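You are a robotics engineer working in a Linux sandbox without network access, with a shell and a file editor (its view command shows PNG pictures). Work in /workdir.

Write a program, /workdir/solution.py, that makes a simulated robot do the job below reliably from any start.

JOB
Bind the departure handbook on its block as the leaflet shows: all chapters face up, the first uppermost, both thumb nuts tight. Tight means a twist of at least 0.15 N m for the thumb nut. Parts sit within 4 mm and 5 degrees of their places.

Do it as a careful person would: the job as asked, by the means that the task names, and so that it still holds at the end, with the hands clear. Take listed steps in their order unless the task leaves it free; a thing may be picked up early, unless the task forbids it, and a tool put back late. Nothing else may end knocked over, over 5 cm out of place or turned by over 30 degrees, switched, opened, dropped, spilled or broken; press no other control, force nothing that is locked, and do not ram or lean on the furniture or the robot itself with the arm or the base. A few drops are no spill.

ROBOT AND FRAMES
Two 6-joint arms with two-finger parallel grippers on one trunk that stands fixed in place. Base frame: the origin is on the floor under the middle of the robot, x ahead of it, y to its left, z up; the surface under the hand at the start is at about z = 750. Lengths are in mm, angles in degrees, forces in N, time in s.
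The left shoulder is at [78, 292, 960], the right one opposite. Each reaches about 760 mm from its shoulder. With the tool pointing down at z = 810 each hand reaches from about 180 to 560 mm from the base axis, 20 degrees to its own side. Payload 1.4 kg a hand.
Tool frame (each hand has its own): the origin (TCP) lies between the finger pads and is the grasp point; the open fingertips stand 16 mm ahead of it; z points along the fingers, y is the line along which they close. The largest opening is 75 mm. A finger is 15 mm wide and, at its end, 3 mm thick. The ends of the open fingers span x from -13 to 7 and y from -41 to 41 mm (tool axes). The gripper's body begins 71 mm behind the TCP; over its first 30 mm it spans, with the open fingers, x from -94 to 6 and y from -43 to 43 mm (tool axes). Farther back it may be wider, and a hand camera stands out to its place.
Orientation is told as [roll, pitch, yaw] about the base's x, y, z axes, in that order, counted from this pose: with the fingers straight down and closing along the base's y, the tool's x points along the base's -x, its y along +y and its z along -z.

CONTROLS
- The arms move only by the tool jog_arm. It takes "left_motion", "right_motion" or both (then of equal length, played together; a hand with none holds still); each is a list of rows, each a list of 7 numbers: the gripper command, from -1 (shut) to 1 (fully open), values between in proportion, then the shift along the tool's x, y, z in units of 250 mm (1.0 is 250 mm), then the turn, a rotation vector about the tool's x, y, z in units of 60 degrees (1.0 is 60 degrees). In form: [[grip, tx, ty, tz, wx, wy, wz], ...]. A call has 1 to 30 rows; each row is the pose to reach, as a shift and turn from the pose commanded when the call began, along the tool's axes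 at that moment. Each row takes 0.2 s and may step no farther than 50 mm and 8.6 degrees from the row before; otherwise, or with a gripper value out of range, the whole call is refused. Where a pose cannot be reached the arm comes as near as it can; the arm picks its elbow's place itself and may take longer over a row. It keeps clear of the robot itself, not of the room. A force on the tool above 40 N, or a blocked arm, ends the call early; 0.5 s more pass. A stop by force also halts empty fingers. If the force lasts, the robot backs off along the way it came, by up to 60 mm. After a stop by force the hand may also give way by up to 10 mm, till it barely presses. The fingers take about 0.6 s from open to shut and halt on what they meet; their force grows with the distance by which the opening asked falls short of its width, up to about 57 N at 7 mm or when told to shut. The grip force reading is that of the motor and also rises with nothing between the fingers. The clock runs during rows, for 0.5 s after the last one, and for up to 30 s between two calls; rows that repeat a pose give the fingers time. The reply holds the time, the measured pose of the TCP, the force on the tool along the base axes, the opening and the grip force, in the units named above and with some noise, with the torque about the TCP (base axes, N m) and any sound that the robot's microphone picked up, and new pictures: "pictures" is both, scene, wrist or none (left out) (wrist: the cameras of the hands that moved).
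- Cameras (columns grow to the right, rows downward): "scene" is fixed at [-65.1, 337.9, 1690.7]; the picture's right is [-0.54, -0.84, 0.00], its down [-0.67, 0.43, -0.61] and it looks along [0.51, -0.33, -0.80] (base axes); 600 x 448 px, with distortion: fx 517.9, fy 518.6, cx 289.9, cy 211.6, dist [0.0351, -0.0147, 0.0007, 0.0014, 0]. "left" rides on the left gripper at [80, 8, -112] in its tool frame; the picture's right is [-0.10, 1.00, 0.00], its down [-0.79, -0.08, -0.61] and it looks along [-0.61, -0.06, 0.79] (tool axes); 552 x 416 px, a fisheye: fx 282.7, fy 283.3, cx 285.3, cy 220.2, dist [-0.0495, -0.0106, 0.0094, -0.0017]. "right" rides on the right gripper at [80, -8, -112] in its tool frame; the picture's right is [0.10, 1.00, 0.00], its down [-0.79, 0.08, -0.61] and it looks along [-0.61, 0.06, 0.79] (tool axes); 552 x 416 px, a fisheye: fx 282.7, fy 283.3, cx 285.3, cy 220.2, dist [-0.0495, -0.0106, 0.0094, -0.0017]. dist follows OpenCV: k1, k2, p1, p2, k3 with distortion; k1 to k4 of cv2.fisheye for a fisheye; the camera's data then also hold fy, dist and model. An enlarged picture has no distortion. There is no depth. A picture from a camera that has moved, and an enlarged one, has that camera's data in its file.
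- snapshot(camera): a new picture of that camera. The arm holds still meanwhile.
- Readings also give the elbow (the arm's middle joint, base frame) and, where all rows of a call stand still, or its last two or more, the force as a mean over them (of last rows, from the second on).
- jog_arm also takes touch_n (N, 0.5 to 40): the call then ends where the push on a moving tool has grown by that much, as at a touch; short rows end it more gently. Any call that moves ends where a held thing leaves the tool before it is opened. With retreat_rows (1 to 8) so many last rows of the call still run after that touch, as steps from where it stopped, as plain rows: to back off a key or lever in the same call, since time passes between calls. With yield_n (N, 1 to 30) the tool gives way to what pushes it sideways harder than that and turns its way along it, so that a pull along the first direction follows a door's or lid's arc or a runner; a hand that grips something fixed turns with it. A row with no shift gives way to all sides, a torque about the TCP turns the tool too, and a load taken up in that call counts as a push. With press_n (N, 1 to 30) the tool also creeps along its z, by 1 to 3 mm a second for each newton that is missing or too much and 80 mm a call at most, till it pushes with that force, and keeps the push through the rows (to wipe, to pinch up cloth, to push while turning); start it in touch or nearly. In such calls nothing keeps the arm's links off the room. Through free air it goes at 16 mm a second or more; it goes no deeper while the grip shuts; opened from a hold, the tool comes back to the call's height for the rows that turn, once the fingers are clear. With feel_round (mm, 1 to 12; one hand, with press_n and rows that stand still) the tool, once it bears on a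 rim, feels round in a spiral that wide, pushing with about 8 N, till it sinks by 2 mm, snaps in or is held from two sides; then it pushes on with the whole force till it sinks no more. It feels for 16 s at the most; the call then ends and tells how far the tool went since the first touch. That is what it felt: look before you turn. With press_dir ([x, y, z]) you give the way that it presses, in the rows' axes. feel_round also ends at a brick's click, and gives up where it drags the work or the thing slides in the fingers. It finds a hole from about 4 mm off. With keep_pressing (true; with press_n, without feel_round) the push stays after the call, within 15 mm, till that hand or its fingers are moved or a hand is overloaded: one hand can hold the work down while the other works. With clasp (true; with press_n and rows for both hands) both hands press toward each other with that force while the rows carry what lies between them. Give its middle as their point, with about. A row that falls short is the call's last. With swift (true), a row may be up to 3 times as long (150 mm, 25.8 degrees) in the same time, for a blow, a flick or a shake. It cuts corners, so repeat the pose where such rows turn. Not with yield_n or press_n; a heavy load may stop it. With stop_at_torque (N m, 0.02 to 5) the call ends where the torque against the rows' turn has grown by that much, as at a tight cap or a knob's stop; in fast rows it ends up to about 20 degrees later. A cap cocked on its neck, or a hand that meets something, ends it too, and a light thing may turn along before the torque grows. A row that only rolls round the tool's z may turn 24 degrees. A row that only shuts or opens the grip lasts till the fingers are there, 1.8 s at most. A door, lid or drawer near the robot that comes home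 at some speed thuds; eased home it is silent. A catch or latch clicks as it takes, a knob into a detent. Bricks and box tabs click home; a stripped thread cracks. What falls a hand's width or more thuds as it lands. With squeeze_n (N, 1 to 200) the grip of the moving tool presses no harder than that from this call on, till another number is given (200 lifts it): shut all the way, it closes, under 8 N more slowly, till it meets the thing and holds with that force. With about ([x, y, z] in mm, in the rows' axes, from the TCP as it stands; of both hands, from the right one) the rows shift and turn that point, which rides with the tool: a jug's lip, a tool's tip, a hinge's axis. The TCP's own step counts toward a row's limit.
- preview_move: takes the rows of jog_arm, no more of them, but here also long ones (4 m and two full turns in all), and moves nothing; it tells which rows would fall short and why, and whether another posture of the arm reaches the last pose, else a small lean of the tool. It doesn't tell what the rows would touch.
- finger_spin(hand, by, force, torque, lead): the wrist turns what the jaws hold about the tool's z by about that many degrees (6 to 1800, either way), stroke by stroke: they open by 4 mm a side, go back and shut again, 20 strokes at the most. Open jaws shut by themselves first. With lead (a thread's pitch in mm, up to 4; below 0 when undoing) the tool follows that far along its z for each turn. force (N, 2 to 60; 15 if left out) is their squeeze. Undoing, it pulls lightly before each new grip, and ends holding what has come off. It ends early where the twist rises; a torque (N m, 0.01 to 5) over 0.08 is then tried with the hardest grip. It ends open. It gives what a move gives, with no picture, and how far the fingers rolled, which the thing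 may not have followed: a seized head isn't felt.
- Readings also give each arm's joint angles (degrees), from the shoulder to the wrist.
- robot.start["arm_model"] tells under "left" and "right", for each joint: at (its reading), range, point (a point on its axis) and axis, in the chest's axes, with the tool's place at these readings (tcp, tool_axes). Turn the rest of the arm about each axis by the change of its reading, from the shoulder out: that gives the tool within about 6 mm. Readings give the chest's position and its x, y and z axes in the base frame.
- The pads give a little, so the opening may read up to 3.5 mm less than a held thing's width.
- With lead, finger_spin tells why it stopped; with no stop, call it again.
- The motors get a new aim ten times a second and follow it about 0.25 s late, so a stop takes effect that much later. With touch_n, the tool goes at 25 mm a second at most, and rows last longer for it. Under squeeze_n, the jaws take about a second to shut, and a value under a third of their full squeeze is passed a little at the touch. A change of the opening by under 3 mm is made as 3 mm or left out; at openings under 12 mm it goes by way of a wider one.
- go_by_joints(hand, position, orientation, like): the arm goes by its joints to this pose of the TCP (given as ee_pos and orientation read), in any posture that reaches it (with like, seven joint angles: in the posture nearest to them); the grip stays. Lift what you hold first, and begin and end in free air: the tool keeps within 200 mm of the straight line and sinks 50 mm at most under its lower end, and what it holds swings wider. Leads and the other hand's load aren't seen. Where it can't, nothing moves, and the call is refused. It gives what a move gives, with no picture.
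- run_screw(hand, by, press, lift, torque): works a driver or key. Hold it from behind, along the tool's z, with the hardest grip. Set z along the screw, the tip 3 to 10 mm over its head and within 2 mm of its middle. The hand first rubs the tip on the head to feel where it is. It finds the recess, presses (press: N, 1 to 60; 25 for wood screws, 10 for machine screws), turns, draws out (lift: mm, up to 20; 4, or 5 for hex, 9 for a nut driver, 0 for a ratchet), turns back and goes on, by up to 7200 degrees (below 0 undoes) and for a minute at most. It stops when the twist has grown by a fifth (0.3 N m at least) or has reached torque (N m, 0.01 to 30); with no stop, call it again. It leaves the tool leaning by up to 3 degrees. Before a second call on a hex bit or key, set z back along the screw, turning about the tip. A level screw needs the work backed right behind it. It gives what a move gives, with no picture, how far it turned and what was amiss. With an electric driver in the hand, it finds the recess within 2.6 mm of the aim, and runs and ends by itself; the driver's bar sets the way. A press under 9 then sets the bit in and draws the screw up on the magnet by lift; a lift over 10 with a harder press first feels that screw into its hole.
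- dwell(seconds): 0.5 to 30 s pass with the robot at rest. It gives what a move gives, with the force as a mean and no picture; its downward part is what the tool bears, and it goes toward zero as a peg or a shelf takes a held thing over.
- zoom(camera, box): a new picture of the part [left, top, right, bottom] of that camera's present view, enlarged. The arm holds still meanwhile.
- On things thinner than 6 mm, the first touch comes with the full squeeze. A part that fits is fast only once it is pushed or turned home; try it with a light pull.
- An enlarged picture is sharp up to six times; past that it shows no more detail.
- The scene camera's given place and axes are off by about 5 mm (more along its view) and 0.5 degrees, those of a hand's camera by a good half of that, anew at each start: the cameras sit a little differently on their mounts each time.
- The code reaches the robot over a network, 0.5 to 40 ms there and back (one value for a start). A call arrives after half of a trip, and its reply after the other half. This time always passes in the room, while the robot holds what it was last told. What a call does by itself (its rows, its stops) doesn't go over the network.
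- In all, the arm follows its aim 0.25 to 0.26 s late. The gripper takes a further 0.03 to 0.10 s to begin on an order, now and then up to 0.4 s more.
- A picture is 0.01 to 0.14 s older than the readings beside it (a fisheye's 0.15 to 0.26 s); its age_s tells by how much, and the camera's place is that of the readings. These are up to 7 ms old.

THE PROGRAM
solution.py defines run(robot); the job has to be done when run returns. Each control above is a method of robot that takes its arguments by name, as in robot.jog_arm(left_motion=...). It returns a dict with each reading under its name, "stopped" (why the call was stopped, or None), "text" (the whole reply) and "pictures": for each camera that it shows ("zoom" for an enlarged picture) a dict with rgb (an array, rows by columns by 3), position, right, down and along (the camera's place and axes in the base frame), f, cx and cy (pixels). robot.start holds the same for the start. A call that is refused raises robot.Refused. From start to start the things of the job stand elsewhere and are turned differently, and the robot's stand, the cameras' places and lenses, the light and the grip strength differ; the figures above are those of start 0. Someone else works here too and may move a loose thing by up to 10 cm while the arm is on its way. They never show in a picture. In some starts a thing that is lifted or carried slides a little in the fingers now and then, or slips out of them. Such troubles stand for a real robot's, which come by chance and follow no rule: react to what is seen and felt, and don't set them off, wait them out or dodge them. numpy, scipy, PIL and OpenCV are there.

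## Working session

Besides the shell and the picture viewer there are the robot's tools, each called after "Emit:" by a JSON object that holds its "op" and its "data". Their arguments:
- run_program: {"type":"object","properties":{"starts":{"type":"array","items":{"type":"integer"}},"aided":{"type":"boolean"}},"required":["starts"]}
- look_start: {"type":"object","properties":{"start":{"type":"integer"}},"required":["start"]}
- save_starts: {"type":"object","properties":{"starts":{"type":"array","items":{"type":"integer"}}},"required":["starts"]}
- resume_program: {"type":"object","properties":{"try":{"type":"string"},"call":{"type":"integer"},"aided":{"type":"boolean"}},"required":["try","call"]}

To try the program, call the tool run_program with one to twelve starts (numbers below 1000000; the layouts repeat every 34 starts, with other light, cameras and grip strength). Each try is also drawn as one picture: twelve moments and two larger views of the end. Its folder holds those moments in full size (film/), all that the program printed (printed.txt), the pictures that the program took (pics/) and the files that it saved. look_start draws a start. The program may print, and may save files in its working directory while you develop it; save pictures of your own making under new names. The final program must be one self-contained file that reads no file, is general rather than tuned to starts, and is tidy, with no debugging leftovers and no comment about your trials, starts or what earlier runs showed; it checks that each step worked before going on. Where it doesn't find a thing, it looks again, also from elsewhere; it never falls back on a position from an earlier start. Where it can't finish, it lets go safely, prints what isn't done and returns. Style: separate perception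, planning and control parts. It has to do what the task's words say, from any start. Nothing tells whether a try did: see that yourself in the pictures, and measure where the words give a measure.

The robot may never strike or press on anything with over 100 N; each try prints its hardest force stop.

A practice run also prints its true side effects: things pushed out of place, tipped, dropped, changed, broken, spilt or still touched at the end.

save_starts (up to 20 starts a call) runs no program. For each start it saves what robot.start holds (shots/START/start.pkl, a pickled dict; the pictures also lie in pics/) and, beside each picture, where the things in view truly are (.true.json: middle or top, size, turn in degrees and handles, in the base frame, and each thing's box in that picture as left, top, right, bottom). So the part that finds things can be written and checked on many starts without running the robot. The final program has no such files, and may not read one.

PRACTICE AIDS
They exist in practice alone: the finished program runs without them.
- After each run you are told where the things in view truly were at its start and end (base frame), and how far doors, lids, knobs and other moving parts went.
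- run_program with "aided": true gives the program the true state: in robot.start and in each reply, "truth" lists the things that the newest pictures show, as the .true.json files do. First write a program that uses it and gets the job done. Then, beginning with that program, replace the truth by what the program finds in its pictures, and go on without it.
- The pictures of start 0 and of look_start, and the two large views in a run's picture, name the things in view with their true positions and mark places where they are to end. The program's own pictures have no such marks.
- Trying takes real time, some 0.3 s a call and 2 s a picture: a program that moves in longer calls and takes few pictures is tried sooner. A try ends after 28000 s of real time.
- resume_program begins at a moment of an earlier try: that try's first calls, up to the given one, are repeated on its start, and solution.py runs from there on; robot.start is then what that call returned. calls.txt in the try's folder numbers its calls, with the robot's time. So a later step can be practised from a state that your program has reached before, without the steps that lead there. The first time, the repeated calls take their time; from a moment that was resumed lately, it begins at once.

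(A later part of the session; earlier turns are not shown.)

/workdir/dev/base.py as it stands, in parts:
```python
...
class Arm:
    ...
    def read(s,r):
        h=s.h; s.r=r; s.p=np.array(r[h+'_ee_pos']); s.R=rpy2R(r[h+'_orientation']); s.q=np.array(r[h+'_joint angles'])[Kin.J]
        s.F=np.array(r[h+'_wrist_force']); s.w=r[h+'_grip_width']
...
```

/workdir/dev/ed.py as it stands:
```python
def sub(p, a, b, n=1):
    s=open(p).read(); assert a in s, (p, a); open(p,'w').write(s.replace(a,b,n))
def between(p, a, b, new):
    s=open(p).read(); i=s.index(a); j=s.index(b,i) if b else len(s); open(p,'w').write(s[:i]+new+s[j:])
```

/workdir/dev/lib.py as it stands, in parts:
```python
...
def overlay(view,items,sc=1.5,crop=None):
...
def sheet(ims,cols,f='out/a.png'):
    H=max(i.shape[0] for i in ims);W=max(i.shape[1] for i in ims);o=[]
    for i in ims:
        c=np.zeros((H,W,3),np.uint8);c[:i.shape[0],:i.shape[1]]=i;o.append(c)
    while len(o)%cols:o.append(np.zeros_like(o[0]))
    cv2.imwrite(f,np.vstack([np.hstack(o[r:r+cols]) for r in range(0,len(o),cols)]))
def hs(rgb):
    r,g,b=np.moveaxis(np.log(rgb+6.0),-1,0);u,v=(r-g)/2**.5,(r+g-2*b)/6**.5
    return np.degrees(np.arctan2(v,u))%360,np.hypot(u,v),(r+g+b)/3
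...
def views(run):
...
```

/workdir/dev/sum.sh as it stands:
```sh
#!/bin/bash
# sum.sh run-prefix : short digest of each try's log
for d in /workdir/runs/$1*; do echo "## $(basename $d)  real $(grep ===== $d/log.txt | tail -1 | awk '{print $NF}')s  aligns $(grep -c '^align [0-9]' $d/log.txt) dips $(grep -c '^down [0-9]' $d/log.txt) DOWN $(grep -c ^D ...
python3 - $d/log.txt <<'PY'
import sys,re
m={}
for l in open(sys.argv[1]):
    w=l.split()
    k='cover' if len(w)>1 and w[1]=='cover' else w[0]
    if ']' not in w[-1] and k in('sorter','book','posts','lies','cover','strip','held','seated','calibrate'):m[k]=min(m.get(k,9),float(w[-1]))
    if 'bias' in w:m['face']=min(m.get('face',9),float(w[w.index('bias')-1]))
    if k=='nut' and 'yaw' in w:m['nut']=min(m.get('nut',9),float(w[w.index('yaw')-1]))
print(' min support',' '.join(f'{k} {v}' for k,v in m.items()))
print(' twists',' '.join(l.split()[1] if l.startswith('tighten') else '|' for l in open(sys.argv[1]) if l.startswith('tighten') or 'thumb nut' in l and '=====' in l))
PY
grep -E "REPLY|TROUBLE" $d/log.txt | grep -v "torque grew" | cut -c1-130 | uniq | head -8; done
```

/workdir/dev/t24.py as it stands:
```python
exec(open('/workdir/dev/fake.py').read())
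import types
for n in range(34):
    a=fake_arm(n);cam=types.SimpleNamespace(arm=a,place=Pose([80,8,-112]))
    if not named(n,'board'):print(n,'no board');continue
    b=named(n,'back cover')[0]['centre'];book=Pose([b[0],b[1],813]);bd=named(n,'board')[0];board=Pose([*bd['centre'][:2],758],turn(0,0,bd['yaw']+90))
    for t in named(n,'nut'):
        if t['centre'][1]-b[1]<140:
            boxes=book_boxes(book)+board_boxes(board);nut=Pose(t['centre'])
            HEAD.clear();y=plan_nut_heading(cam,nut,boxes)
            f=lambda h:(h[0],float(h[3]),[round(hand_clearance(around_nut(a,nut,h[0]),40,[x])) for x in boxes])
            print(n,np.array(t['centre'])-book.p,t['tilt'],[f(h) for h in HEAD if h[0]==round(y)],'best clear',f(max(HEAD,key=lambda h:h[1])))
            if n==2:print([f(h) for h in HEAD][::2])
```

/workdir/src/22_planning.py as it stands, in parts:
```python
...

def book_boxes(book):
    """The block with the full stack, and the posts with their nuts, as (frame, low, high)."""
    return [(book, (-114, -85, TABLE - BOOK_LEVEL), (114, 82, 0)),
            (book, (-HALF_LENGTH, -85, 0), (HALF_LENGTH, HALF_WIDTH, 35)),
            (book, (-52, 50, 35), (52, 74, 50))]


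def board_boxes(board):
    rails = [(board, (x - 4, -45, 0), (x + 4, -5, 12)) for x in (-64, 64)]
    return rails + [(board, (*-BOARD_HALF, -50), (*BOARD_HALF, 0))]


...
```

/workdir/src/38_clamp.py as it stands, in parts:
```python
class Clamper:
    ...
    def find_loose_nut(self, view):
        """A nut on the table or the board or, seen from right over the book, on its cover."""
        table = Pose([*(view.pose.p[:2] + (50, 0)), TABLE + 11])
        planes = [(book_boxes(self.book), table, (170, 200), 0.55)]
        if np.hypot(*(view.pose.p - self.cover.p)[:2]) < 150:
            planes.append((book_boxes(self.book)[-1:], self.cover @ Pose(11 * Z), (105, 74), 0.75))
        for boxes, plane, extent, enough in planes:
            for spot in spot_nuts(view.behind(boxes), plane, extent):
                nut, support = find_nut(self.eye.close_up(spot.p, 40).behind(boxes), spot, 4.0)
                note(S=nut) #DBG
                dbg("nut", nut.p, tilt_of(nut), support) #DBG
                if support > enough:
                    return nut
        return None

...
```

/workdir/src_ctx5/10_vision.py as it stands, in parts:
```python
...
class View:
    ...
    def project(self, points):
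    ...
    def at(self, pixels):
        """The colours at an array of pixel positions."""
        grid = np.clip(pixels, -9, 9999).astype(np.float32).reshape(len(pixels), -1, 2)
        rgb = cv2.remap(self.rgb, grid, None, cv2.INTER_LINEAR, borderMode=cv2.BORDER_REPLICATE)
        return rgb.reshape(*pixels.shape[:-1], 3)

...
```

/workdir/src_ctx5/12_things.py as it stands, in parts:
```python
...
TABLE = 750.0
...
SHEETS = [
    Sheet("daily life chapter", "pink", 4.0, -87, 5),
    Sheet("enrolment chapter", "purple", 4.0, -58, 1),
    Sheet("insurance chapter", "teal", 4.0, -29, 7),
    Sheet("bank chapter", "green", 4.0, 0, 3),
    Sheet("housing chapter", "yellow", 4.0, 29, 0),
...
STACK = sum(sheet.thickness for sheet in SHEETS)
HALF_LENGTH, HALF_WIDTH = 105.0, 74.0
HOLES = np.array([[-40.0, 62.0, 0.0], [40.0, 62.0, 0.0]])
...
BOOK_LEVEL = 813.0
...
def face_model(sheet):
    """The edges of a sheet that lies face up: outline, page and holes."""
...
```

```bash
cd /workdir && cat > /tmp/p.py <<'E'
exec(open('dev/ed.py').read())
between('src/22_planning.py','def book_boxes','def board_boxes','''def post_boxes(book):
    """The posts with room for their nuts, as (frame, low, high)."""
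    return [(book, hole + (-13, -13, STACK), hole + (13, 13, STACK + 19)) for hole in HOLES]


def book_boxes(book):
    """The block, the full stack and the posts."""
    return [(book, (-114, -85, TABLE - BOOK_LEVEL), (114, 82, 0)),
            (book, (-HALF_LENGTH, -85, 0), (HALF_LENGTH, HALF_WIDTH, STACK + 4)), *post_boxes(book)]


''')
sub('src/38_clamp.py','book_boxes(self.book)[-1:]','post_boxes(self.book)')
E
python3 /tmp/p.py; python3 dev/t24.py | grep -v "^\["; ./build.sh
```

```text
2 [ 34. 122. -56.] 0 [(64, 0.0, [10, 10, 5, 10, 10, 10, 4])] best clear (81, 0.38, [10, 10, 10, 5, 10, 10, 10])
9 [-102.  122.  -56.] 0 [(67, 0.0, [10, 10, 10, 10, 2, 10, 2])] best clear (90, 0.2, [10, 10, 10, 10, 3, 10, 1])
11 [ 50. 132. -51.] 23 [(62, 0.0, [10, 10, 10, 10, 10, 10, -4])] best clear (62, 0.0, [10, 10, 10, 10, 10, 10, -4])
14 no board
15 [ 26. 122. -56.] 0 [(64, 0.0, [10, 10, 5, 10, 10, 10, 5])] best clear (70, 0.22, [10, 10, 5, 10, 10, 10, 7])
17 [  2. 122. -56.] 0 [(72, 0.22, [10, 10, 5, 10, 10, 10, 2])] best clear (101, 0.44, [10, 10, 10, 5, 10, 10, 6])
18 no board
24 [-20. 125. -56.] 0 [(101, 0.22, [10, 10, 5, 10, 10, 10, 10])] best clear (78, 0.78, [10, 10, 5, 10, 10, 10, 10])
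26 [ 40. 121. -56.] 0 [(57, 0.0, [6, 9, 5, 10, 10, 10, 10])] best clear (74, 0.38, [10, 10, 10, 5, 10, 10, 10])
27 [-88. 124. -56.] 0 [(80, 0.17, [10, 10, 10, 10, 10, 10, 6])] best clear (85, 0.33, [10, 10, 10, 10, 9, 10, 8])
29 [110. 122. -56.] 0 [(102, 0.0, [10, 10, 10, 10, 10, 10, 10])] best clear (79, 0.33, [10, 10, 10, 10, 10, 10, 10])
30 [-102.  120.  -56.] 0 [(63, 0.0, [9, 10, 10, 10, 3, 10, 3])] best clear (92, 0.31, [10, 10, 10, 10, 5, 10, 2])
30 [ 60. 127. -51.] 26 [(92, 0.12, [10, 10, 10, 10, 10, 10, -4])] best clear (81, 0.44, [10, 10, 10, 10, 10, 10, -4])
31 no board
1958 solution.py
```

Emit:
{"op": "run_program", "data": {"starts": [39,79,83,51,53,89,58,60,64,99,100,88]}}

```text
start 39: the program ran to its end; ended at 874 s after 478 calls; force stops 0; side effects: none; picture: runs/035_start39/film.png
truly, at the start (base frame, mm): daily life chapter middle [429.0, -237.0, 835.0], turned 127.0 degrees; enrolment chapter middle [440.0, -118.0, 835.0], turned 116.0 degrees; insurance chapter middle [424.0, -297.0, 835.0], turned 101.0 degrees; bank chapter middle [435.0, -177.0, 835.0], turned 85.0 degrees; housing chapter middle [443.0, -88.0, 835.0], turned 68.0 degrees; flight chapter middle [427.0, -267.0, 835.0], turned 54.0 degrees; visa chapter middle [437.0, -148.0, 835.0], turned 43.0 degrees; front cover middle [432.0, -207.0, 830.0], turned 85.0 degrees; clamping strip middle [404.0, 349.0, 772.0], turned -90.0 degrees; thumb nut middle [513.0, 412.0, 762.0], turned 11.0 degrees; thumb nut middle [406.0, 403.0, 765.0], turned 69.0 degrees; back cover middle [408.0, 219.0, 835.0], turned -90.0 degrees; binding block middle [408.0, 220.0, 782.0], turned -90.0 degrees; fastener board middle [404.0, 374.0, 760.0], turned -90.0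 degrees; chapter sorter middle [433.0, -193.0, 778.0], turned -95.0 degrees
truly, at the end (base frame, mm): daily life chapter middle [406.0, 214.0, 815.0], turned -91.0 degrees; enrolment chapter middle [406.0, 214.0, 819.0], turned -91.0 degrees; insurance chapter middle [406.0, 214.0, 823.0], turned -91.0 degrees; bank chapter middle [406.0, 213.0, 827.0], turned -91.0 degrees; housing chapter middle [406.0, 214.0, 831.0], turned -91.0 degrees; flight chapter middle [406.0, 214.0, 835.0], turned -91.0 degrees; visa chapter middle [406.0, 214.0, 839.0], turned -91.0 degrees; front cover middle [406.0, 219.0, 842.0], turned -91.0 degrees; clamping strip middle [409.0, 281.0, 846.0], turned -90.0 degrees; thumb nut middle [368.0, 281.0, 855.0], turned -31.0 degrees; thumb nut middle [448.0, 281.0, 855.0], turned 54.0 degrees; back cover middle [408.0, 219.0, 835.0], turned -90.0 degrees; binding block middle [408.0, 220.0, 782.0], turned -90.0 degrees; fastener board middle [404.0, 374.0, 760.0], turned -90.0 degrees; chapter sorter middle [433.0, -193.0, 778.0], turned -95.0 degrees
The handbook is bound.

start 79: the program ran to its end; ended at 1043 s after 575 calls; force stops 0; side effects: none; picture: runs/035_start79/film.png
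truly, at the start (base frame, mm): daily life chapter middle [474.0, -395.0, 835.0], turned 136.0 degrees; enrolment chapter middle [465.0, -276.0, 835.0], turned 125.0 degrees; insurance chapter middle [479.0, -455.0, 835.0], turned 111.0 degrees; bank chapter middle [469.0, -336.0, 835.0], turned 95.0 degrees; housing chapter middle [462.0, -246.0, 835.0], turned 78.0 degrees; flight chapter middle [477.0, -425.0, 835.0], turned 64.0 degrees; visa chapter middle [467.0, -306.0, 835.0], turned 53.0 degrees; front cover middle [472.0, -365.0, 830.0], turned 95.0 degrees; clamping strip middle [460.0, 238.0, 772.0], turned -86.0 degrees; thumb nut middle [438.0, 323.0, 762.0], turned -109.0 degrees; thumb nut middle [508.0, 201.0, 762.0], turned -28.0 degrees; fastener board middle [458.0, 263.0, 760.0], turned -86.0 degrees; back cover middle [458.0, 69.0, 835.0], turned -90.0 degrees; binding block middle [458.0, 70.0, 782.0], turned -90.0 degrees; chapter sorter middle [471.0, -351.0, 778.0], turned -85.0 degrees
truly, at the end (base frame, mm): daily life chapter middle [456.0, 64.0, 815.0], turned -91.0 degrees; enrolment chapter middle [455.0, 64.0, 819.0], turned -91.0 degrees; insurance chapter middle [456.0, 64.0, 823.0], turned -91.0 degrees; bank chapter middle [456.0, 64.0, 827.0], turned -91.0 degrees; housing chapter middle [455.0, 64.0, 831.0], turned -91.0 degrees; flight chapter middle [456.0, 64.0, 835.0], turned -91.0 degrees; visa chapter middle [455.0, 64.0, 839.0], turned -91.0 degrees; front cover middle [455.0, 69.0, 842.0], turned -91.0 degrees; clamping strip middle [457.0, 131.0, 846.0], turned -90.0 degrees; thumb nut middle [417.0, 132.0, 855.0], turned 161.0 degrees; thumb nut middle [497.0, 131.0, 855.0], turned -117.0 degrees; back cover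 middle [457.0, 69.0, 835.0], turned -90.0 degrees; binding block middle [458.0, 70.0, 782.0], turned -90.0 degrees; chapter sorter middle [471.0, -351.0, 778.0], turned -85.0 degrees; fastener board middle [458.0, 263.0, 760.0], turned -86.0 degrees
Could not screw on the near thumb nut at try 1: the thumb nut is not where it was seen
The handbook is bound.

start 83: the program ran to its end; ended at 864 s after 480 calls; force stops 0; side effects: none; picture: runs/035_start83/film.png
truly, at the start (base frame, mm): daily life chapter middle [406.0, -395.0, 835.0], turned 119.0 degrees; enrolment chapter middle [432.0, -278.0, 835.0], turned 108.0 degrees; insurance chapter middle [393.0, -454.0, 835.0], turned 94.0 degrees; bank chapter middle [419.0, -337.0, 835.0], turned 77.0 degrees; housing chapter middle [439.0, -249.0, 835.0], turned 61.0 degrees; flight chapter middle [399.0, -425.0, 835.0], turned 47.0 degrees; visa chapter middle [426.0, -308.0, 835.0], turned 36.0 degrees; front cover middle [413.0, -366.0, 830.0], turned 77.0 degrees; clamping strip middle [416.0, 261.0, 772.0], turned -102.0 degrees; thumb nut middle [434.0, 191.0, 757.0], turned -62.0 degrees; thumb nut middle [504.0, 284.0, 765.0], turned -170.0 degrees; fastener board middle [421.0, 286.0, 760.0], turned -102.0 degrees; back cover middle [408.0, 69.0, 835.0], turned -90.0 degrees; binding block middle [408.0, 70.0, 782.0], turned -90.0 degrees; chapter sorter middle [416.0, -352.0, 778.0], turned -103.0 degrees
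truly, at the end (base frame, mm): daily life chapter middle [406.0, 64.0, 815.0], turned -91.0 degrees; enrolment chapter middle [407.0, 64.0, 819.0], turned -90.0 degrees; insurance chapter middle [406.0, 64.0, 823.0], turned -91.0 degrees; bank chapter middle [406.0, 64.0, 827.0], turned -91.0 degrees; housing chapter middle [406.0, 64.0, 831.0], turned -91.0 degrees; flight chapter middle [407.0, 64.0, 835.0], turned -90.0 degrees; visa chapter middle [406.0, 64.0, 839.0], turned -91.0 degrees; front cover middle [406.0, 69.0, 842.0], turned -91.0 degrees; clamping strip middle [408.0, 131.0, 846.0], turned -91.0 degrees; thumb nut middle [368.0, 131.0, 855.0], turned -128.0 degrees; thumb nut middle [448.0, 131.0, 855.0], turned 98.0 degrees; back cover middle [408.0, 69.0, 835.0], turned -90.0 degrees; binding block middle [408.0, 70.0, 782.0], turned -90.0 degrees; chapter sorter middle [416.0, -352.0, 778.0], turned -103.0 degrees; fastener board middle [421.0, 286.0, 760.0], turned -102.0 degrees
The handbook is bound.

start 51: the program ran to its end; ended at 944 s after 557 calls; force stops 0; side effects: none; picture: runs/035_start51/film.png
truly, at the start (base frame, mm): daily life chapter middle [458.0, -198.0, 835.0], turned 137.0 degrees; enrolment chapter middle [446.0, -78.0, 835.0], turned 126.0 degrees; insurance chapter middle [463.0, -257.0, 835.0], turned 112.0 degrees; bank chapter middle [452.0, -138.0, 835.0], turned 96.0 degrees; housing chapter middle [443.0, -48.0, 835.0], turned 79.0 degrees; flight chapter middle [461.0, -228.0, 835.0], turned 65.0 degrees; visa chapter middle [449.0, -108.0, 835.0], turned 54.0 degrees; front cover middle [455.0, -168.0, 830.0], turned 96.0 degrees; clamping strip middle [394.0, 450.0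, 772.0], turned -81.0 degrees; thumb nut middle [327.0, 517.0, 765.0], turned 141.0 degrees; thumb nut middle [410.0, 391.0, 757.0], turned 56.0 degrees; chapter sorter middle [453.0, -153.0, 778.0], turned -84.0 degrees; back cover middle [408.0, 269.0, 835.0], turned -90.0 degrees; binding block middle [408.0, 270.0, 782.0], turned -90.0 degrees; fastener board middle [390.0, 475.0, 760.0], turned -81.0 degrees
truly, at the end (base frame, mm): daily life chapter middle [406.0, 264.0, 815.0], turned -91.0 degrees; enrolment chapter middle [406.0, 264.0, 819.0], turned -91.0 degrees; insurance chapter middle [406.0, 264.0, 823.0], turned -91.0 degrees; bank chapter middle [406.0, 264.0, 827.0], turned -91.0 degrees; housing chapter middle [406.0, 264.0, 831.0], turned -91.0 degrees; flight chapter middle [405.0, 264.0, 835.0], turned -91.0 degrees; visa chapter middle [405.0, 264.0, 839.0], turned -91.0 degrees; front cover middle [405.0, 269.0, 842.0], turned -91.0 degrees; clamping strip middle [408.0, 331.0, 846.0], turned -90.0 degrees; thumb nut middle [448.0, 331.0, 855.0], turned 4.0 degrees; thumb nut middle [368.0, 332.0, 855.0], turned -16.0 degrees; back cover middle [408.0, 269.0, 835.0], turned -90.0 degrees; binding block middle [408.0, 270.0, 782.0], turned -90.0 degrees; chapter sorter middle [453.0, -153.0, 778.0], turned -84.0 degrees; fastener board middle [390.0, 475.0, 760.0], turned -81.0 degrees
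The handbook is bound.

start 53: the program ran to its end; ended at 1089 s after 713 calls; force stops 0; side effects: none; picture: runs/035_start53/film.png
truly, at the start (base frame, mm): daily life chapter middle [461.0, -344.0, 835.0], turned 142.0 degrees; enrolment chapter middle [439.0, -226.0, 835.0], turned 131.0 degrees; insurance chapter middle [472.0, -403.0, 835.0], turned 117.0 degrees; bank chapter middle [450.0, -285.0, 835.0], turned 100.0 degrees; housing chapter middle [434.0, -196.0, 835.0], turned 84.0 degrees; flight chapter middle [466.0, -373.0, 835.0], turned 70.0 degrees; visa chapter middle [444.0, -255.0, 835.0], turned 59.0 degrees; front cover middle [455.0, -314.0, 830.0], turned 100.0 degrees; clamping strip middle [438.0, 286.0, 772.0], turned -85.0 degrees; thumb nut middle [466.0, 353.0, 765.0], turned -172.0 degrees; thumb nut middle [353.0, 365.0, 763.0], turned -123.0 degrees; back cover middle [408.0, 119.0, 835.0], turned -90.0 degrees; binding block middle [408.0, 120.0, 782.0], turned -90.0 degrees; chapter sorter middle [453.0, -300.0, 778.0], turned -80.0 degrees; fastener board middle [436.0, 311.0, 760.0], turned -85.0 degrees
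truly, at the end (base frame, mm): daily life chapter middle [406.0, 113.0, 815.0], turned -91.0 degrees; enrolment chapter middle [406.0, 113.0, 819.0], turned -91.0 degrees; insurance chapter middle [406.0, 114.0, 823.0], turned -91.0 degrees; bank chapter middle [406.0, 113.0, 827.0], turned -91.0 degrees; housing chapter middle [406.0, 113.0, 831.0], turned -91.0 degrees; flight chapter middle [407.0, 114.0, 835.0], turned -91.0 degrees; visa chapter middle [406.0, 114.0, 839.0], turned -91.0 degrees; front cover middle [406.0, 118.0, 842.0], turned -91.0 degrees; clamping strip middle [408.0, 181.0, 846.0], turned -91.0 degrees; thumb nut middle [368.0, 181.0, 855.0], turned 110.0 degrees; thumb nut middle [448.0, 180.0, 855.0], turned 160.0 degrees; back cover middle [408.0, 119.0, 835.0], turned -90.0 degrees; binding block middle [408.0, 120.0, 782.0], turned -90.0 degrees; chapter sorter middle [453.0, -300.0, 778.0], turned -80.0 degrees; fastener board middle [436.0, 311.0, 760.0], turned -85.0 degrees
Could not put on the daily life chapter at try 1: the daily life chapter does not go onto the posts
Could not put on the insurance chapter at try 1: the insurance chapter does not go onto the posts
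Could not put on the insurance chapter at try 2: the insurance chapter does not go onto the posts
The handbook is bound.

start 89: the program ran to its end; ended at 981 s after 545 calls; force stops 0; side effects: none; picture: runs/035_start89/film.png
truly, at the start (base frame, mm): daily life chapter middle [482.0, -243.0, 835.0], turned 125.0 degrees; enrolment chapter middle [496.0, -124.0, 835.0], turned 114.0 degrees; insurance chapter middle [475.0, -302.0, 835.0], turned 100.0 degrees; bank chapter middle [489.0, -183.0, 835.0], turned 83.0 degrees; housing chapter middle [499.0, -94.0, 835.0], turned 67.0 degrees; flight chapter middle [478.0, -273.0, 835.0], turned 53.0 degrees; visa chapter middle [492.0, -153.0, 835.0], turned 42.0 degrees; front cover middle [485.0, -213.0, 830.0], turned 83.0 degrees; clamping strip middle [548.0, 373.0, 772.0], turned -89.0 degrees; thumb nut middle [448.0, 426.0, 765.0], turned -140.0 degrees; thumb nut middle [620.0, 468.0, 757.0], turned -60.0 degrees; fastener board middle [548.0, 398.0, 760.0], turned -89.0 degrees; back cover middle [508.0, 219.0, 835.0], turned -90.0 degrees; chapter sorter middle [487.0, -198.0, 778.0], turned -97.0 degrees; binding block middle [508.0, 220.0, 782.0], turned -90.0 degrees
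truly, at the end (base frame, mm): daily life chapter middle [506.0, 214.0, 815.0], turned -91.0 degrees; enrolment chapter middle [506.0, 213.0, 819.0], turned -91.0 degrees; insurance chapter middle [506.0, 214.0, 823.0], turned -91.0 degrees; bank chapter middle [506.0, 214.0, 827.0], turned -91.0 degrees; housing chapter middle [507.0, 214.0, 831.0], turned -91.0 degrees; flight chapter middle [506.0, 214.0, 835.0], turned -91.0 degrees; visa chapter middle [506.0, 214.0, 839.0], turned -91.0 degrees; front cover middle [506.0, 219.0, 842.0], turned -92.0 degrees; clamping strip middle [509.0, 280.0, 846.0], turned -91.0 degrees; thumb nut middle [549.0, 280.0, 855.0], turned -127.0 degrees; thumb nut middle [469.0, 281.0, 855.0], turned -37.0 degrees; back cover middle [508.0, 219.0, 835.0], turned -90.0 degrees; binding block middle [508.0, 220.0, 782.0], turned -90.0 degrees; chapter sorter middle [487.0, -198.0, 778.0], turned -97.0 degrees; fastener board middle [548.0, 398.0, 760.0], turned -89.0 degrees
Could not put on the flight chapter at try 1: the right arm was stopped: stopped in row 6 (right hand): the held thing left the tool; the commanded pose is now the measured one
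The handbook is bound.

start 58: the program ran to its end; ended at 230 s after 134 calls; force stops 0; side effects: none; picture: runs/035_start58/film.png
truly, at the start (base frame, mm): daily life chapter middle [471.0, -344.0, 835.0], turned 125.0 degrees; enrolment chapter middle [485.0, -225.0, 835.0], turned 114.0 degrees; insurance chapter middle [464.0, -403.0, 835.0], turned 100.0 degrees; bank chapter middle [478.0, -284.0, 835.0], turned 83.0 degrees; housing chapter middle [489.0, -195.0, 835.0], turned 66.0 degrees; flight chapter middle [467.0, -374.0, 835.0], turned 52.0 degrees; visa chapter middle [482.0, -254.0, 835.0], turned 41.0 degrees; front cover middle [474.0, -314.0, 830.0], turned 83.0 degrees; clamping strip middle [481.0, 319.0, 772.0], turned -87.0 degrees; thumb nut middle [438.0, 244.0, 757.0], turned 152.0 degrees; thumb nut middle [385.0, 366.0, 765.0], turned -124.0 degrees; back cover middle [458.0, 119.0, 835.0], turned -90.0 degrees; binding block middle [458.0, 120.0, 782.0], turned -90.0 degrees; chapter sorter middle [476.0, -300.0, 778.0], turned -97.0 degrees; fastener board middle [480.0, 344.0, 760.0], turned -87.0 degrees
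truly, at the end (base frame, mm): daily life chapter middle [456.0, 113.0, 815.0], turned -91.0 degrees; enrolment chapter middle [457.0, 113.0, 819.0], turned -90.0 degrees; insurance chapter middle [455.0, 113.0, 823.0], turned -91.0 degrees; bank chapter middle [492.0, 86.0, 827.0], turned -90.0 degrees; housing chapter middle [489.0, -195.0, 835.0], turned 81.0 degrees; flight chapter middle [467.0, -374.0, 835.0], turned 78.0 degrees; visa chapter middle [482.0, -255.0, 835.0], turned 77.0 degrees; front cover middle [475.0, -314.0, 830.0], turned 82.0 degrees; clamping strip middle [481.0, 319.0, 772.0], turned -87.0 degrees; thumb nut middle [438.0, 244.0, 757.0], turned 152.0 degrees; thumb nut middle [385.0, 366.0, 765.0], turned -124.0 degrees; back cover middle [458.0, 118.0, 835.0], turned -90.0 degrees; binding block middle [458.0, 120.0, 782.0], turned -90.0 degrees; chapter sorter middle [476.0, -300.0, 778.0], turned -97.0 degrees; fastener board middle [480.0, 344.0, 760.0], turned -87.0 degrees
Could not put on the bank chapter at try 1: the bank chapter is not seen in the hand
Could not put on the bank chapter at try 2: the bank chapter is not seen in the hand
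Could not put on the bank chapter at try 3: the bank chapter is not seen in the hand
Could not put on the bank chapter at try 4: the bank chapter is not seen in the hand
Could not put on the bank chapter at try 5: the bank chapter is not seen in the hand
Not done: put on the bank chapter; put on the housing chapter; put on the flight chapter; put on the visa chapter; put on the front cover; take the right hand away; put on the clamping strip; screw on the near thumb nut; screw on the far thumb nut; try both thumb nuts again

start 60: the program ran to its end; ended at 863 s after 508 calls; force stops 0; side effects: none; picture: runs/035_start60/film.png
truly, at the start (base frame, mm): daily life chapter middle [467.0, -238.0, 835.0], turned 138.0 degrees; enrolment chapter middle [454.0, -119.0, 835.0], turned 127.0 degrees; insurance chapter middle [473.0, -298.0, 835.0], turned 113.0 degrees; bank chapter middle [460.0, -178.0, 835.0], turned 96.0 degrees; housing chapter middle [451.0, -89.0, 835.0], turned 79.0 degrees; flight chapter middle [470.0, -268.0, 835.0], turned 65.0 degrees; visa chapter middle [457.0, -149.0, 835.0], turned 54.0 degrees; front cover middle [463.0, -208.0, 830.0], turned 96.0 degrees; clamping strip middle [465.0, 429.0, 772.0], turned -107.0 degrees; thumb nut middle [498.0, 340.0, 757.0], turned -127.0 degrees; thumb nut middle [548.0, 457.0, 765.0], turned 74.0 degrees; back cover middle [458.0, 219.0, 835.0], turned -90.0 degrees; binding block middle [458.0, 220.0, 782.0], turned -90.0 degrees; chapter sorter middle [462.0, -194.0, 778.0], turned -84.0 degrees; fastener board middle [472.0, 453.0, 760.0], turned -107.0 degrees
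truly, at the end (base frame, mm): daily life chapter middle [456.0, 213.0, 815.0], turned -91.0 degrees; enrolment chapter middle [456.0, 214.0, 819.0], turned -91.0 degrees; insurance chapter middle [456.0, 214.0, 823.0], turned -91.0 degrees; bank chapter middle [457.0, 213.0, 827.0], turned -91.0 degrees; housing chapter middle [456.0, 214.0, 831.0], turned -91.0 degrees; flight chapter middle [456.0, 214.0, 835.0], turned -91.0 degrees; visa chapter middle [456.0, 213.0, 839.0], turned -91.0 degrees; front cover middle [456.0, 219.0, 843.0], turned -92.0 degrees; clamping strip middle [459.0, 280.0, 846.0], turned -90.0 degrees; thumb nut middle [386.0, 315.0, 762.0], turned 150.0 degrees; thumb nut middle [418.0, 281.0, 855.0], turned 130.0 degrees; back cover middle [458.0, 219.0, 835.0], turned -90.0 degrees; binding block middle [458.0, 220.0, 782.0], turned -90.0 degrees; chapter sorter middle [462.0, -194.0, 778.0], turned -84.0 degrees; fastener board middle [472.0, 453.0, 760.0], turned -107.0 degrees
Could not put on the enrolment chapter at try 1: the right arm was stopped: stopped in row 6 (right hand): the held thing left the tool; the commanded pose is now the measured one
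Could not screw on the near thumb nut at try 1: the left arm was stopped: stopped in row 22 (left hand): the held thing left the tool; the commanded pose is now the measured one
Could not screw on the near thumb nut at try 2: the left arm was stopped: stopped in row 8 (left hand): the held thing left the tool; the commanded pose is now the measured one
Could not screw on the far thumb nut at try 1: the thumb nut is not where it was seen
Could not screw on the far thumb nut at try 2: the thumb nut is not where it was seen
Could not screw on the far thumb nut at try 3: the thumb nut is not where it was seen
Could not screw on the far thumb nut at try 4: the thumb nut is not where it was seen
Could not screw on the far thumb nut at try 5: the thumb nut is not where it was seen
Not done: screw on the far thumb nut; try both thumb nuts again

start 64: the program ran to its end; ended at 1011 s after 587 calls; force stops 0; side effects: none; picture: runs/035_start64/film.png
truly, at the start (base frame, mm): daily life chapter middle [452.0, -196.0, 835.0], turned 127.0 degrees; enrolment chapter middle [461.0, -76.0, 835.0], turned 116.0 degrees; insurance chapter middle [447.0, -256.0, 835.0], turned 102.0 degrees; bank chapter middle [456.0, -136.0, 835.0], turned 86.0 degrees; housing chapter middle [463.0, -47.0, 835.0], turned 69.0 degrees; flight chapter middle [449.0, -226.0, 835.0], turned 55.0 degrees; visa chapter middle [459.0, -106.0, 835.0], turned 44.0 degrees; front cover middle [454.0, -166.0, 830.0], turned 86.0 degrees; clamping strip middle [458.0, 435.0, 772.0], turned -90.0 degrees; thumb nut middle [356.0, 389.0, 757.0], turned -41.0 degrees; thumb nut middle [518.0, 396.0, 762.0], turned -114.0 degrees; back cover middle [458.0, 269.0, 835.0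], turned -90.0 degrees; binding block middle [458.0, 270.0, 782.0], turned -90.0 degrees; chapter sorter middle [455.0, -152.0, 778.0], turned -94.0 degrees; fastener board middle [458.0, 460.0, 760.0], turned -90.0 degrees
truly, at the end (base frame, mm): daily life chapter middle [457.0, 263.0, 815.0], turned -91.0 degrees; enrolment chapter middle [456.0, 263.0, 819.0], turned -91.0 degrees; insurance chapter middle [457.0, 264.0, 823.0], turned -91.0 degrees; bank chapter middle [456.0, 264.0, 827.0], turned -91.0 degrees; housing chapter middle [456.0, 263.0, 831.0], turned -91.0 degrees; flight chapter middle [456.0, 263.0, 835.0], turned -91.0 degrees; visa chapter middle [456.0, 263.0, 839.0], turned -91.0 degrees; front cover middle [456.0, 269.0, 842.0], turned -92.0 degrees; clamping strip middle [459.0, 330.0, 846.0], turned -90.0 degrees; thumb nut middle [498.0, 330.0, 855.0], turned -48.0 degrees; thumb nut middle [418.0, 331.0, 855.0], turned -85.0 degrees; back cover middle [458.0, 269.0, 835.0], turned -90.0 degrees; binding block middle [458.0, 270.0, 782.0], turned -90.0 degrees; chapter sorter middle [455.0, -152.0, 778.0], turned -94.0 degrees; fastener board middle [458.0, 460.0, 760.0], turned -90.0 degrees
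The handbook is bound.

start 99: the program ran to its end; ended at 1116 s after 623 calls; force stops 0; side effects: none; picture: runs/035_start99/film.png
truly, at the start (base frame, mm): daily life chapter middle [519.0, -244.0, 835.0], turned 131.0 degrees; enrolment chapter middle [520.0, -124.0, 835.0], turned 120.0 degrees; insurance chapter middle [519.0, -304.0, 835.0], turned 106.0 degrees; bank chapter middle [520.0, -184.0, 835.0], turned 90.0 degrees; housing chapter middle [520.0, -94.0, 835.0], turned 73.0 degrees; flight chapter middle [519.0, -274.0, 835.0], turned 59.0 degrees; visa chapter middle [520.0, -154.0, 835.0], turned 48.0 degrees; front cover middle [519.0, -214.0, 830.0], turned 90.0 degrees; clamping strip middle [502.0, 432.0, 772.0], turned -73.0 degrees; thumb nut middle [471.0, 342.0, 757.0], turned -113.0 degrees; thumb nut middle [424.0, 342.0, 757.0], turned 12.0 degrees; back cover middle [508.0, 219.0, 835.0], turned -90.0 degrees; binding block middle [508.0, 220.0, 782.0], turned -90.0 degrees; chapter sorter middle [519.0, -199.0, 778.0], turned -90.0 degrees; fastener board middle [495.0, 455.0, 760.0], turned -73.0 degrees
truly, at the end (base frame, mm): daily life chapter middle [506.0, 213.0, 815.0], turned -91.0 degrees; enrolment chapter middle [506.0, 213.0, 819.0], turned -91.0 degrees; insurance chapter middle [506.0, 213.0, 823.0], turned -91.0 degrees; bank chapter middle [506.0, 213.0, 827.0], turned -91.0 degrees; housing chapter middle [506.0, 213.0, 831.0], turned -91.0 degrees; flight chapter middle [506.0, 214.0, 835.0], turned -91.0 degrees; visa chapter middle [506.0, 214.0, 839.0], turned -91.0 degrees; front cover middle [505.0, 219.0, 842.0], turned -91.0 degrees; clamping strip middle [508.0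, 280.0, 846.0], turned -90.0 degrees; thumb nut middle [468.0, 281.0, 855.0], turned 134.0 degrees; thumb nut middle [548.0, 281.0, 855.0], turned -125.0 degrees; back cover middle [507.0, 219.0, 835.0], turned -90.0 degrees; binding block middle [508.0, 220.0, 782.0], turned -90.0 degrees; chapter sorter middle [519.0, -199.0, 778.0], turned -90.0 degrees; fastener board middle [495.0, 455.0, 760.0], turned -73.0 degrees
Could not try both thumb nuts again at try 1: the left arm was stopped: stopped in row 9 (left hand): the held thing left the tool; the commanded pose is now the measured one
The handbook is bound.

start 100: the program ran to its end; ended at 996 s after 562 calls; force stops 0; side effects: none; picture: runs/035_start100/film.png
truly, at the start (base frame, mm): daily life chapter middle [429.0, -288.0, 835.0], turned 131.0 degrees; enrolment chapter middle [431.0, -168.0, 835.0], turned 120.0 degrees; insurance chapter middle [428.0, -348.0, 835.0], turned 106.0 degrees; bank chapter middle [430.0, -228.0, 835.0], turned 89.0 degrees; housing chapter middle [432.0, -138.0, 835.0], turned 72.0 degrees; flight chapter middle [429.0, -318.0, 835.0], turned 58.0 degrees; visa chapter middle [431.0, -198.0, 835.0], turned 47.0 degrees; front cover middle [430.0, -258.0, 830.0], turned 89.0 degrees; clamping strip middle [491.0, 361.0, 772.0], turned -123.0 degrees; thumb nut middle [386.0, 385.0, 762.0], turned -32.0 degrees; thumb nut middle [563.0, 419.0, 762.0], turned -108.0 degrees; back cover middle [458.0, 169.0, 835.0], turned -90.0 degrees; binding block middle [458.0, 170.0, 782.0], turned -90.0 degrees; chapter sorter middle [430.0, -244.0, 778.0], turned -91.0 degrees
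truly, at the end (base frame, mm): daily life chapter middle [456.0, 164.0, 815.0], turned -91.0 degrees; enrolment chapter middle [456.0, 164.0, 819.0], turned -91.0 degrees; insurance chapter middle [456.0, 164.0, 823.0], turned -91.0 degrees; bank chapter middle [456.0, 164.0, 827.0], turned -91.0 degrees; housing chapter middle [455.0, 164.0, 831.0], turned -91.0 degrees; flight chapter middle [456.0, 164.0, 835.0], turned -91.0 degrees; visa chapter middle [456.0, 164.0, 839.0], turned -91.0 degrees; front cover middle [455.0, 169.0, 842.0], turned -92.0 degrees; clamping strip middle [458.0, 231.0, 846.0], turned -91.0 degrees; thumb nut middle [498.0, 231.0, 855.0], turned -82.0 degrees; thumb nut middle [418.0, 231.0, 855.0], turned -166.0 degrees; back cover middle [458.0, 169.0, 835.0], turned -90.0 degrees; binding block middle [458.0, 170.0, 782.0], turned -90.0 degrees; chapter sorter middle [430.0, -244.0, 778.0], turned -91.0 degrees; fastener board middle [504.0, 382.0, 760.0], turned -123.0 degrees
The handbook is bound.

start 88: the program ran to its end; ended at 974 s after 541 calls; force stops 0; side effects: none; picture: runs/035_start88/film.png
truly, at the start (base frame, mm): daily life chapter middle [457.0, -195.0, 835.0], turned 135.0 degrees; enrolment chapter middle [449.0, -76.0, 835.0], turned 124.0 degrees; insurance chapter middle [461.0, -255.0, 835.0], turned 110.0 degrees; bank chapter middle [453.0, -135.0, 835.0], turned 94.0 degrees; housing chapter middle [447.0, -46.0, 835.0], turned 77.0 degrees; flight chapter middle [459.0, -225.0, 835.0], turned 63.0 degrees; visa chapter middle [451.0, -106.0, 835.0], turned 52.0 degrees; front cover middle [455.0, -165.0, 830.0], turned 94.0 degrees; clamping strip middle [438.0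, 408.0, 772.0], turned -91.0 degrees; thumb nut middle [389.0, 474.0, 765.0], turned -57.0 degrees; thumb nut middle [484.0, 495.0, 762.0], turned 107.0 degrees; chapter sorter middle [454.0, -151.0, 778.0], turned -86.0 degrees; back cover middle [458.0, 269.0, 835.0], turned -90.0 degrees; binding block middle [458.0, 270.0, 782.0], turned -90.0 degrees; fastener board middle [439.0, 433.0, 760.0], turned -91.0 degrees
truly, at the end (base frame, mm): daily life chapter middle [456.0, 264.0, 815.0], turned -91.0 degrees; enrolment chapter middle [456.0, 264.0, 819.0], turned -91.0 degrees; insurance chapter middle [456.0, 264.0, 823.0], turned -91.0 degrees; bank chapter middle [456.0, 264.0, 827.0], turned -91.0 degrees; housing chapter middle [456.0, 263.0, 831.0], turned -91.0 degrees; flight chapter middle [457.0, 264.0, 835.0], turned -91.0 degrees; visa chapter middle [456.0, 264.0, 839.0], turned -91.0 degrees; front cover middle [456.0, 269.0, 842.0], turned -92.0 degrees; clamping strip middle [459.0, 331.0, 846.0], turned -91.0 degrees; thumb nut middle [498.0, 331.0, 855.0], turned -134.0 degrees; thumb nut middle [418.0, 331.0, 855.0], turned 50.0 degrees; back cover middle [458.0, 269.0, 835.0], turned -90.0 degrees; binding block middle [458.0, 270.0, 782.0], turned -90.0 degrees; fastener board middle [439.0, 433.0, 760.0], turned -91.0 degrees; chapter sorter middle [454.0, -151.0, 778.0], turned -86.0 degrees
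Could not put on the flight chapter at try 1: the right arm was stopped: stopped in row 8 (right hand): the held thing left the tool; the commanded pose is now the measured one
The handbook is bound.
```

```bash
cd /workdir; dev/sum.sh 035; tail -22 runs/035_start58/log.txt | cut -c1-200
```

```text
## 035_start100  real 2461s  aligns 32 dips 11 DOWN 3 strokes 21
 min support calibrate 0.83 sorter 0.82 book 0.97 posts 0.8 face 0.9 lies 0.85 strip 0.92 cover 0.73 held 0.78 nut 0.78 seated 0.86
 twists | 0.25 0.27 | 0.18 0.28 | 0.15 0.22 0.23 0.27 0.17 0.33
## 035_start39  real 2227s  aligns 18 dips 8 DOWN 3 strokes 21
 min support calibrate 0.83 sorter 0.78 book 0.97 posts 0.86 face 0.75 lies 0.82 strip 0.95 cover 0.75 held 0.79 nut 0.84 seated 0.86
 twists | 0.12 0.27 | 0.22 0.25 | 0.16 0.19 0.23 0.29 0.19 0.27
## 035_start51  real 2351s  aligns 46 dips 18 DOWN 3 strokes 20
 min support calibrate 0.79 sorter 0.79 book 0.93 posts 0.8 face 0.91 lies 0.84 strip 0.94 cover 0.75 held 0.86 nut 0.95 seated 0.85
 twists | 0.15 0.16 0.21 0.24 0.26 | 0.14 0.21 0.27 | 0.09 0.14 0.23 0.4 0.18 0.28
## 035_start53  real 2692s  aligns 114 dips 11 DOWN 3 strokes 21
 min support calibrate 0.9 sorter 0.73 book 0.97 posts 0.83 face 0.9 lies 0.04 strip 0.96 cover 0.72 held 0.78 nut 0.83 seated 0.89
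 twists | 0.22 0.17 0.24 0.26 | 0.19 0.21 0.26 0.36 | 0.17 0.23 0.29 0.28
TROUBLE the daily life chapter does not go onto the posts
TROUBLE the insurance chapter does not go onto the posts
## 035_start58  real 367s  aligns 9 dips 3 DOWN 0 strokes 0
 min support calibrate 0.83 sorter 0.81 book 0.9 posts 0.78 face 0.92 lies 0.0
 twists 
TROUBLE the bank chapter is not seen in the hand
REPLY 213.0 the right forearm leant on something, up to 7 N
REPLY 214.3 the right forearm leant on something, up to 9 N
REPLY 218.3 the right forearm leant on something, up to 9 N
## 035_start60  real 1868s  aligns 32 dips 14 DOWN 2 strokes 10
 min support calibrate 0.98 sorter 0.78 book 1.0 posts 0.79 face 0.87 lies 0.0 strip 0.98 cover 0.75 held 0.77 nut 0.89 seated 0.1
 twists | 0.29 |
REPLY 82.3 stopped in row 6 (right hand): the held thing left the tool; the commanded pose is now the measured one
TROUBLE the right arm was stopped: stopped in row 6 (right hand): the held thing left the tool; the commanded pose is now the meas
REPLY 508.6 heard: thud
REPLY 508.6 stopped in row 22 (left hand): the held thing left the tool; the commanded pose is now the measured one
TROUBLE the left arm was stopped: stopped in row 22 (left hand): the held thing left the tool; the commanded pose is now the measu
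REPLY 574.6 stopped in row 8 (left hand): the held thing left the tool; the commanded pose is now the measured one
TROUBLE the left arm was stopped: stopped in row 8 (left hand): the held thing left the tool; the commanded pose is now the measur
TROUBLE the thumb nut is not where it was seen
## 035_start64  real 2500s  aligns 49 dips 22 DOWN 3 strokes 21
 min support calibrate 0.81 sorter 0.64 book 0.97 posts 0.83 face 0.89 lies 0.82 strip 0.96 cover 0.71 held 0.83 nut 0.86 seated 0.77
 twists | 0.33 | 0.25 0.37 | 0.2 0.31 0.31
## 035_start79  real 2616s  aligns 22 dips 8 DOWN 3 strokes 23
 min support calibrate 0.87 sorter 0.82 book 0.79 posts 0.78 face 0.9 lies 0.86 strip 0.91 cover 0.75 held 0.79 nut 0.68 seated 0.84
 twists | 0.22 0.19 0.26 0.26 | 0.05 0.0 0.21 0.21 0.27 0.34 | 0.16 0.16 0.21 0.27 0.4 0.28
TROUBLE the thumb nut is not where it was seen
## 035_start83  real 2224s  aligns 15 dips 8 DOWN 3 strokes 20
 min support calibrate 0.85 sorter 0.85 book 0.92 posts 0.79 face 0.93 lies 0.81 strip 0.94 cover 0.72 held 0.77 nut 0.94 seated 0.85
 twists | 0.32 | 0.19 0.3 | 0.08 0.2 0.19 0.28 0.17 0.22 0.35
## 035_start88  real 2369s  aligns 27 dips 14 DOWN 3 strokes 20
 min support calibrate 0.85 sorter 0.73 book 0.98 posts 0.88 face 0.92 lies 0.0 strip 0.97 cover 0.74 held 0.79 nut 0.77 seated 0.85
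 twists | 0.25 0.3 | 0.18 0.25 0.34 | 0.1 0.12 0.14 0.2 0.41 0.16 0.21 0.25 0.35
REPLY 286.6 stopped in row 8 (right hand): the held thing left the tool; the commanded pose is now the measured one
TROUBLE the right arm was stopped: stopped in row 8 (right hand): the held thing left the tool; the commanded pose is now the meas
## 035_start89  real 2364s  aligns 25 dips 8 DOWN 3 strokes 21
 min support calibrate 0.9 sorter 0.59 book 0.99 posts 0.81 face 0.77 lies 0.0 strip 0.96 cover 0.74 held 0.76 nut 0.89 seated 0.83
 twists | 0.09 0.13 0.13 0.24 0.18 0.34 | 0.3 | 0.18 0.3 0.2 0.29
REPLY 264.0 stopped in row 6 (right hand): the held thing left the tool; the commanded pose is now the measured one
TROUBLE the right arm was stopped: stopped in row 6 (right hand): the held thing left the tool; the commanded pose is now the meas
## 035_start99  real 2835s  aligns 29 dips 10 DOWN 5 strokes 24
 min support calibrate 0.94 sorter 0.8 book 0.98 posts 0.87 face 0.92 lies 0.88 strip 0.94 cover 0.73 held 0.75 nut 0.92 seated 0.91
 twists | 0.22 0.15 0.18 0.25 0.26 | 0.18 0.17 0.22 0.34 | 0.15 0.12 0.35 0.22 0.29
REPLY 1054.5 stopped in row 9 (left hand): the held thing left the tool; the commanded pose is now the measured one
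TROUBLE the left arm was stopped: stopped in row 9 (left hand): the held thing left the tool; the commanded pose is now the measur
rpre [-3.6 3.5 5.7] [0.8 -0.1 0.1] 0.79
shut 3.2 [-1.8 -0.7 0. ]
TROUBLE the bank chapter is not seen in the hand
posts [-0.1 0.2 0.4] [0. 0. -0.2] 1.06
posts [0. -0.1 0. ] [0. 0. 0.] 1.06
lies [0. 0. 0.] [0. 0. 0.] 0.0
TROUBLE the bank chapter is not seen in the hand
posts [-0.1 0. 0. ] [0. 0. 0.] 1.05
posts [0. 0.1 0. ] [0. 0. 0.] 1.05
lies [0. 0. 0.] [0. 0. 0.] 0.0
TROUBLE the bank chapter is not seen in the hand
posts [0. -0.1 0. ] [0. 0. 0.] 1.05
posts [-0.1 0. 0. ] [0. 0. 0.] 1.06
lies [0. 0. 0.] [0. 0. 0.] 0.0
TROUBLE the bank chapter is not seen in the hand
posts [0. 0.1 0. ] [0. 0. 0.] 1.05
posts [0. -0.1 0. ] [0. 0. 0.] 1.05
lies [0. 0. 0.] [0. 0. 0.] 0.0
TROUBLE the bank chapter is not seen in the hand
REPLY 213.0 the right forearm leant on something, up to 7 N
REPLY 214.3 the right forearm leant on something, up to 9 N
REPLY 218.3 the right forearm leant on something, up to 9 N
```

```bash
cd /workdir && cat > dev/t25.py <<'E'
exec(open('/workdir/dev/lib.py').read())
V=views('035_start58');I=[v for v in V if v.tag in('hover','align','down') and 'S' in v.n and v.n['k']==3]
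print([v.tag for v in I])
J=[v for v in V if v.tag=='hover' and 'S' in v.n and v.n['k']==2]
sheet([overlay(v,[(face_model(SHEETS[v.n['k']]),v.n['S'])],1.2) for v in J[:1]+I[:2]+I[-1:]],2)
v=I[0];P=v.n['S']
for p in ([70,0,2],[70,40,2],[0,62,2],[-80,62,2],[-40,0,2]):
    print(p,v.at(v.project(P@np.array([p],float))),hs(v.at(v.project(P@np.array([p],float)))))
E
python3 dev/t25.py; grep calibrate runs/035_start58/log.txt
```

```text
['hover', 'hover', 'hover', 'hover', 'hover']
[70, 0, 2] [[ 67.06 126.84  76.22]] (array([160.74], dtype=float32), array([0.45], dtype=float32), array([4.53], dtype=float32))
[70, 40, 2] [[ 61.67 119.09  71.57]] (array([162.22], dtype=float32), array([0.46], dtype=float32), array([4.46], dtype=float32))
[0, 62, 2] [[ 53.21 106.    61.97]] (array([161.86], dtype=float32), array([0.47], dtype=float32), array([4.34], dtype=float32))
[-80, 62, 2] [[203.06 207.39 198.86]] (array([120.18], dtype=float32), array([0.03], dtype=float32), array([5.34], dtype=float32))
[-40, 0, 2] [[215.44 221.31 213.88]] (array([138.34], dtype=float32), array([0.02], dtype=float32), array([5.41], dtype=float32))
calibrate right [0.98 1.02 0.98] [3.9 -2. -3.5] [0.2 0. -0.1] 0.83
calibrate left [0.92 1.05 1.06] [0.5 -1. 0.4] [0.1 -0.1 -0.1] 1.0
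```

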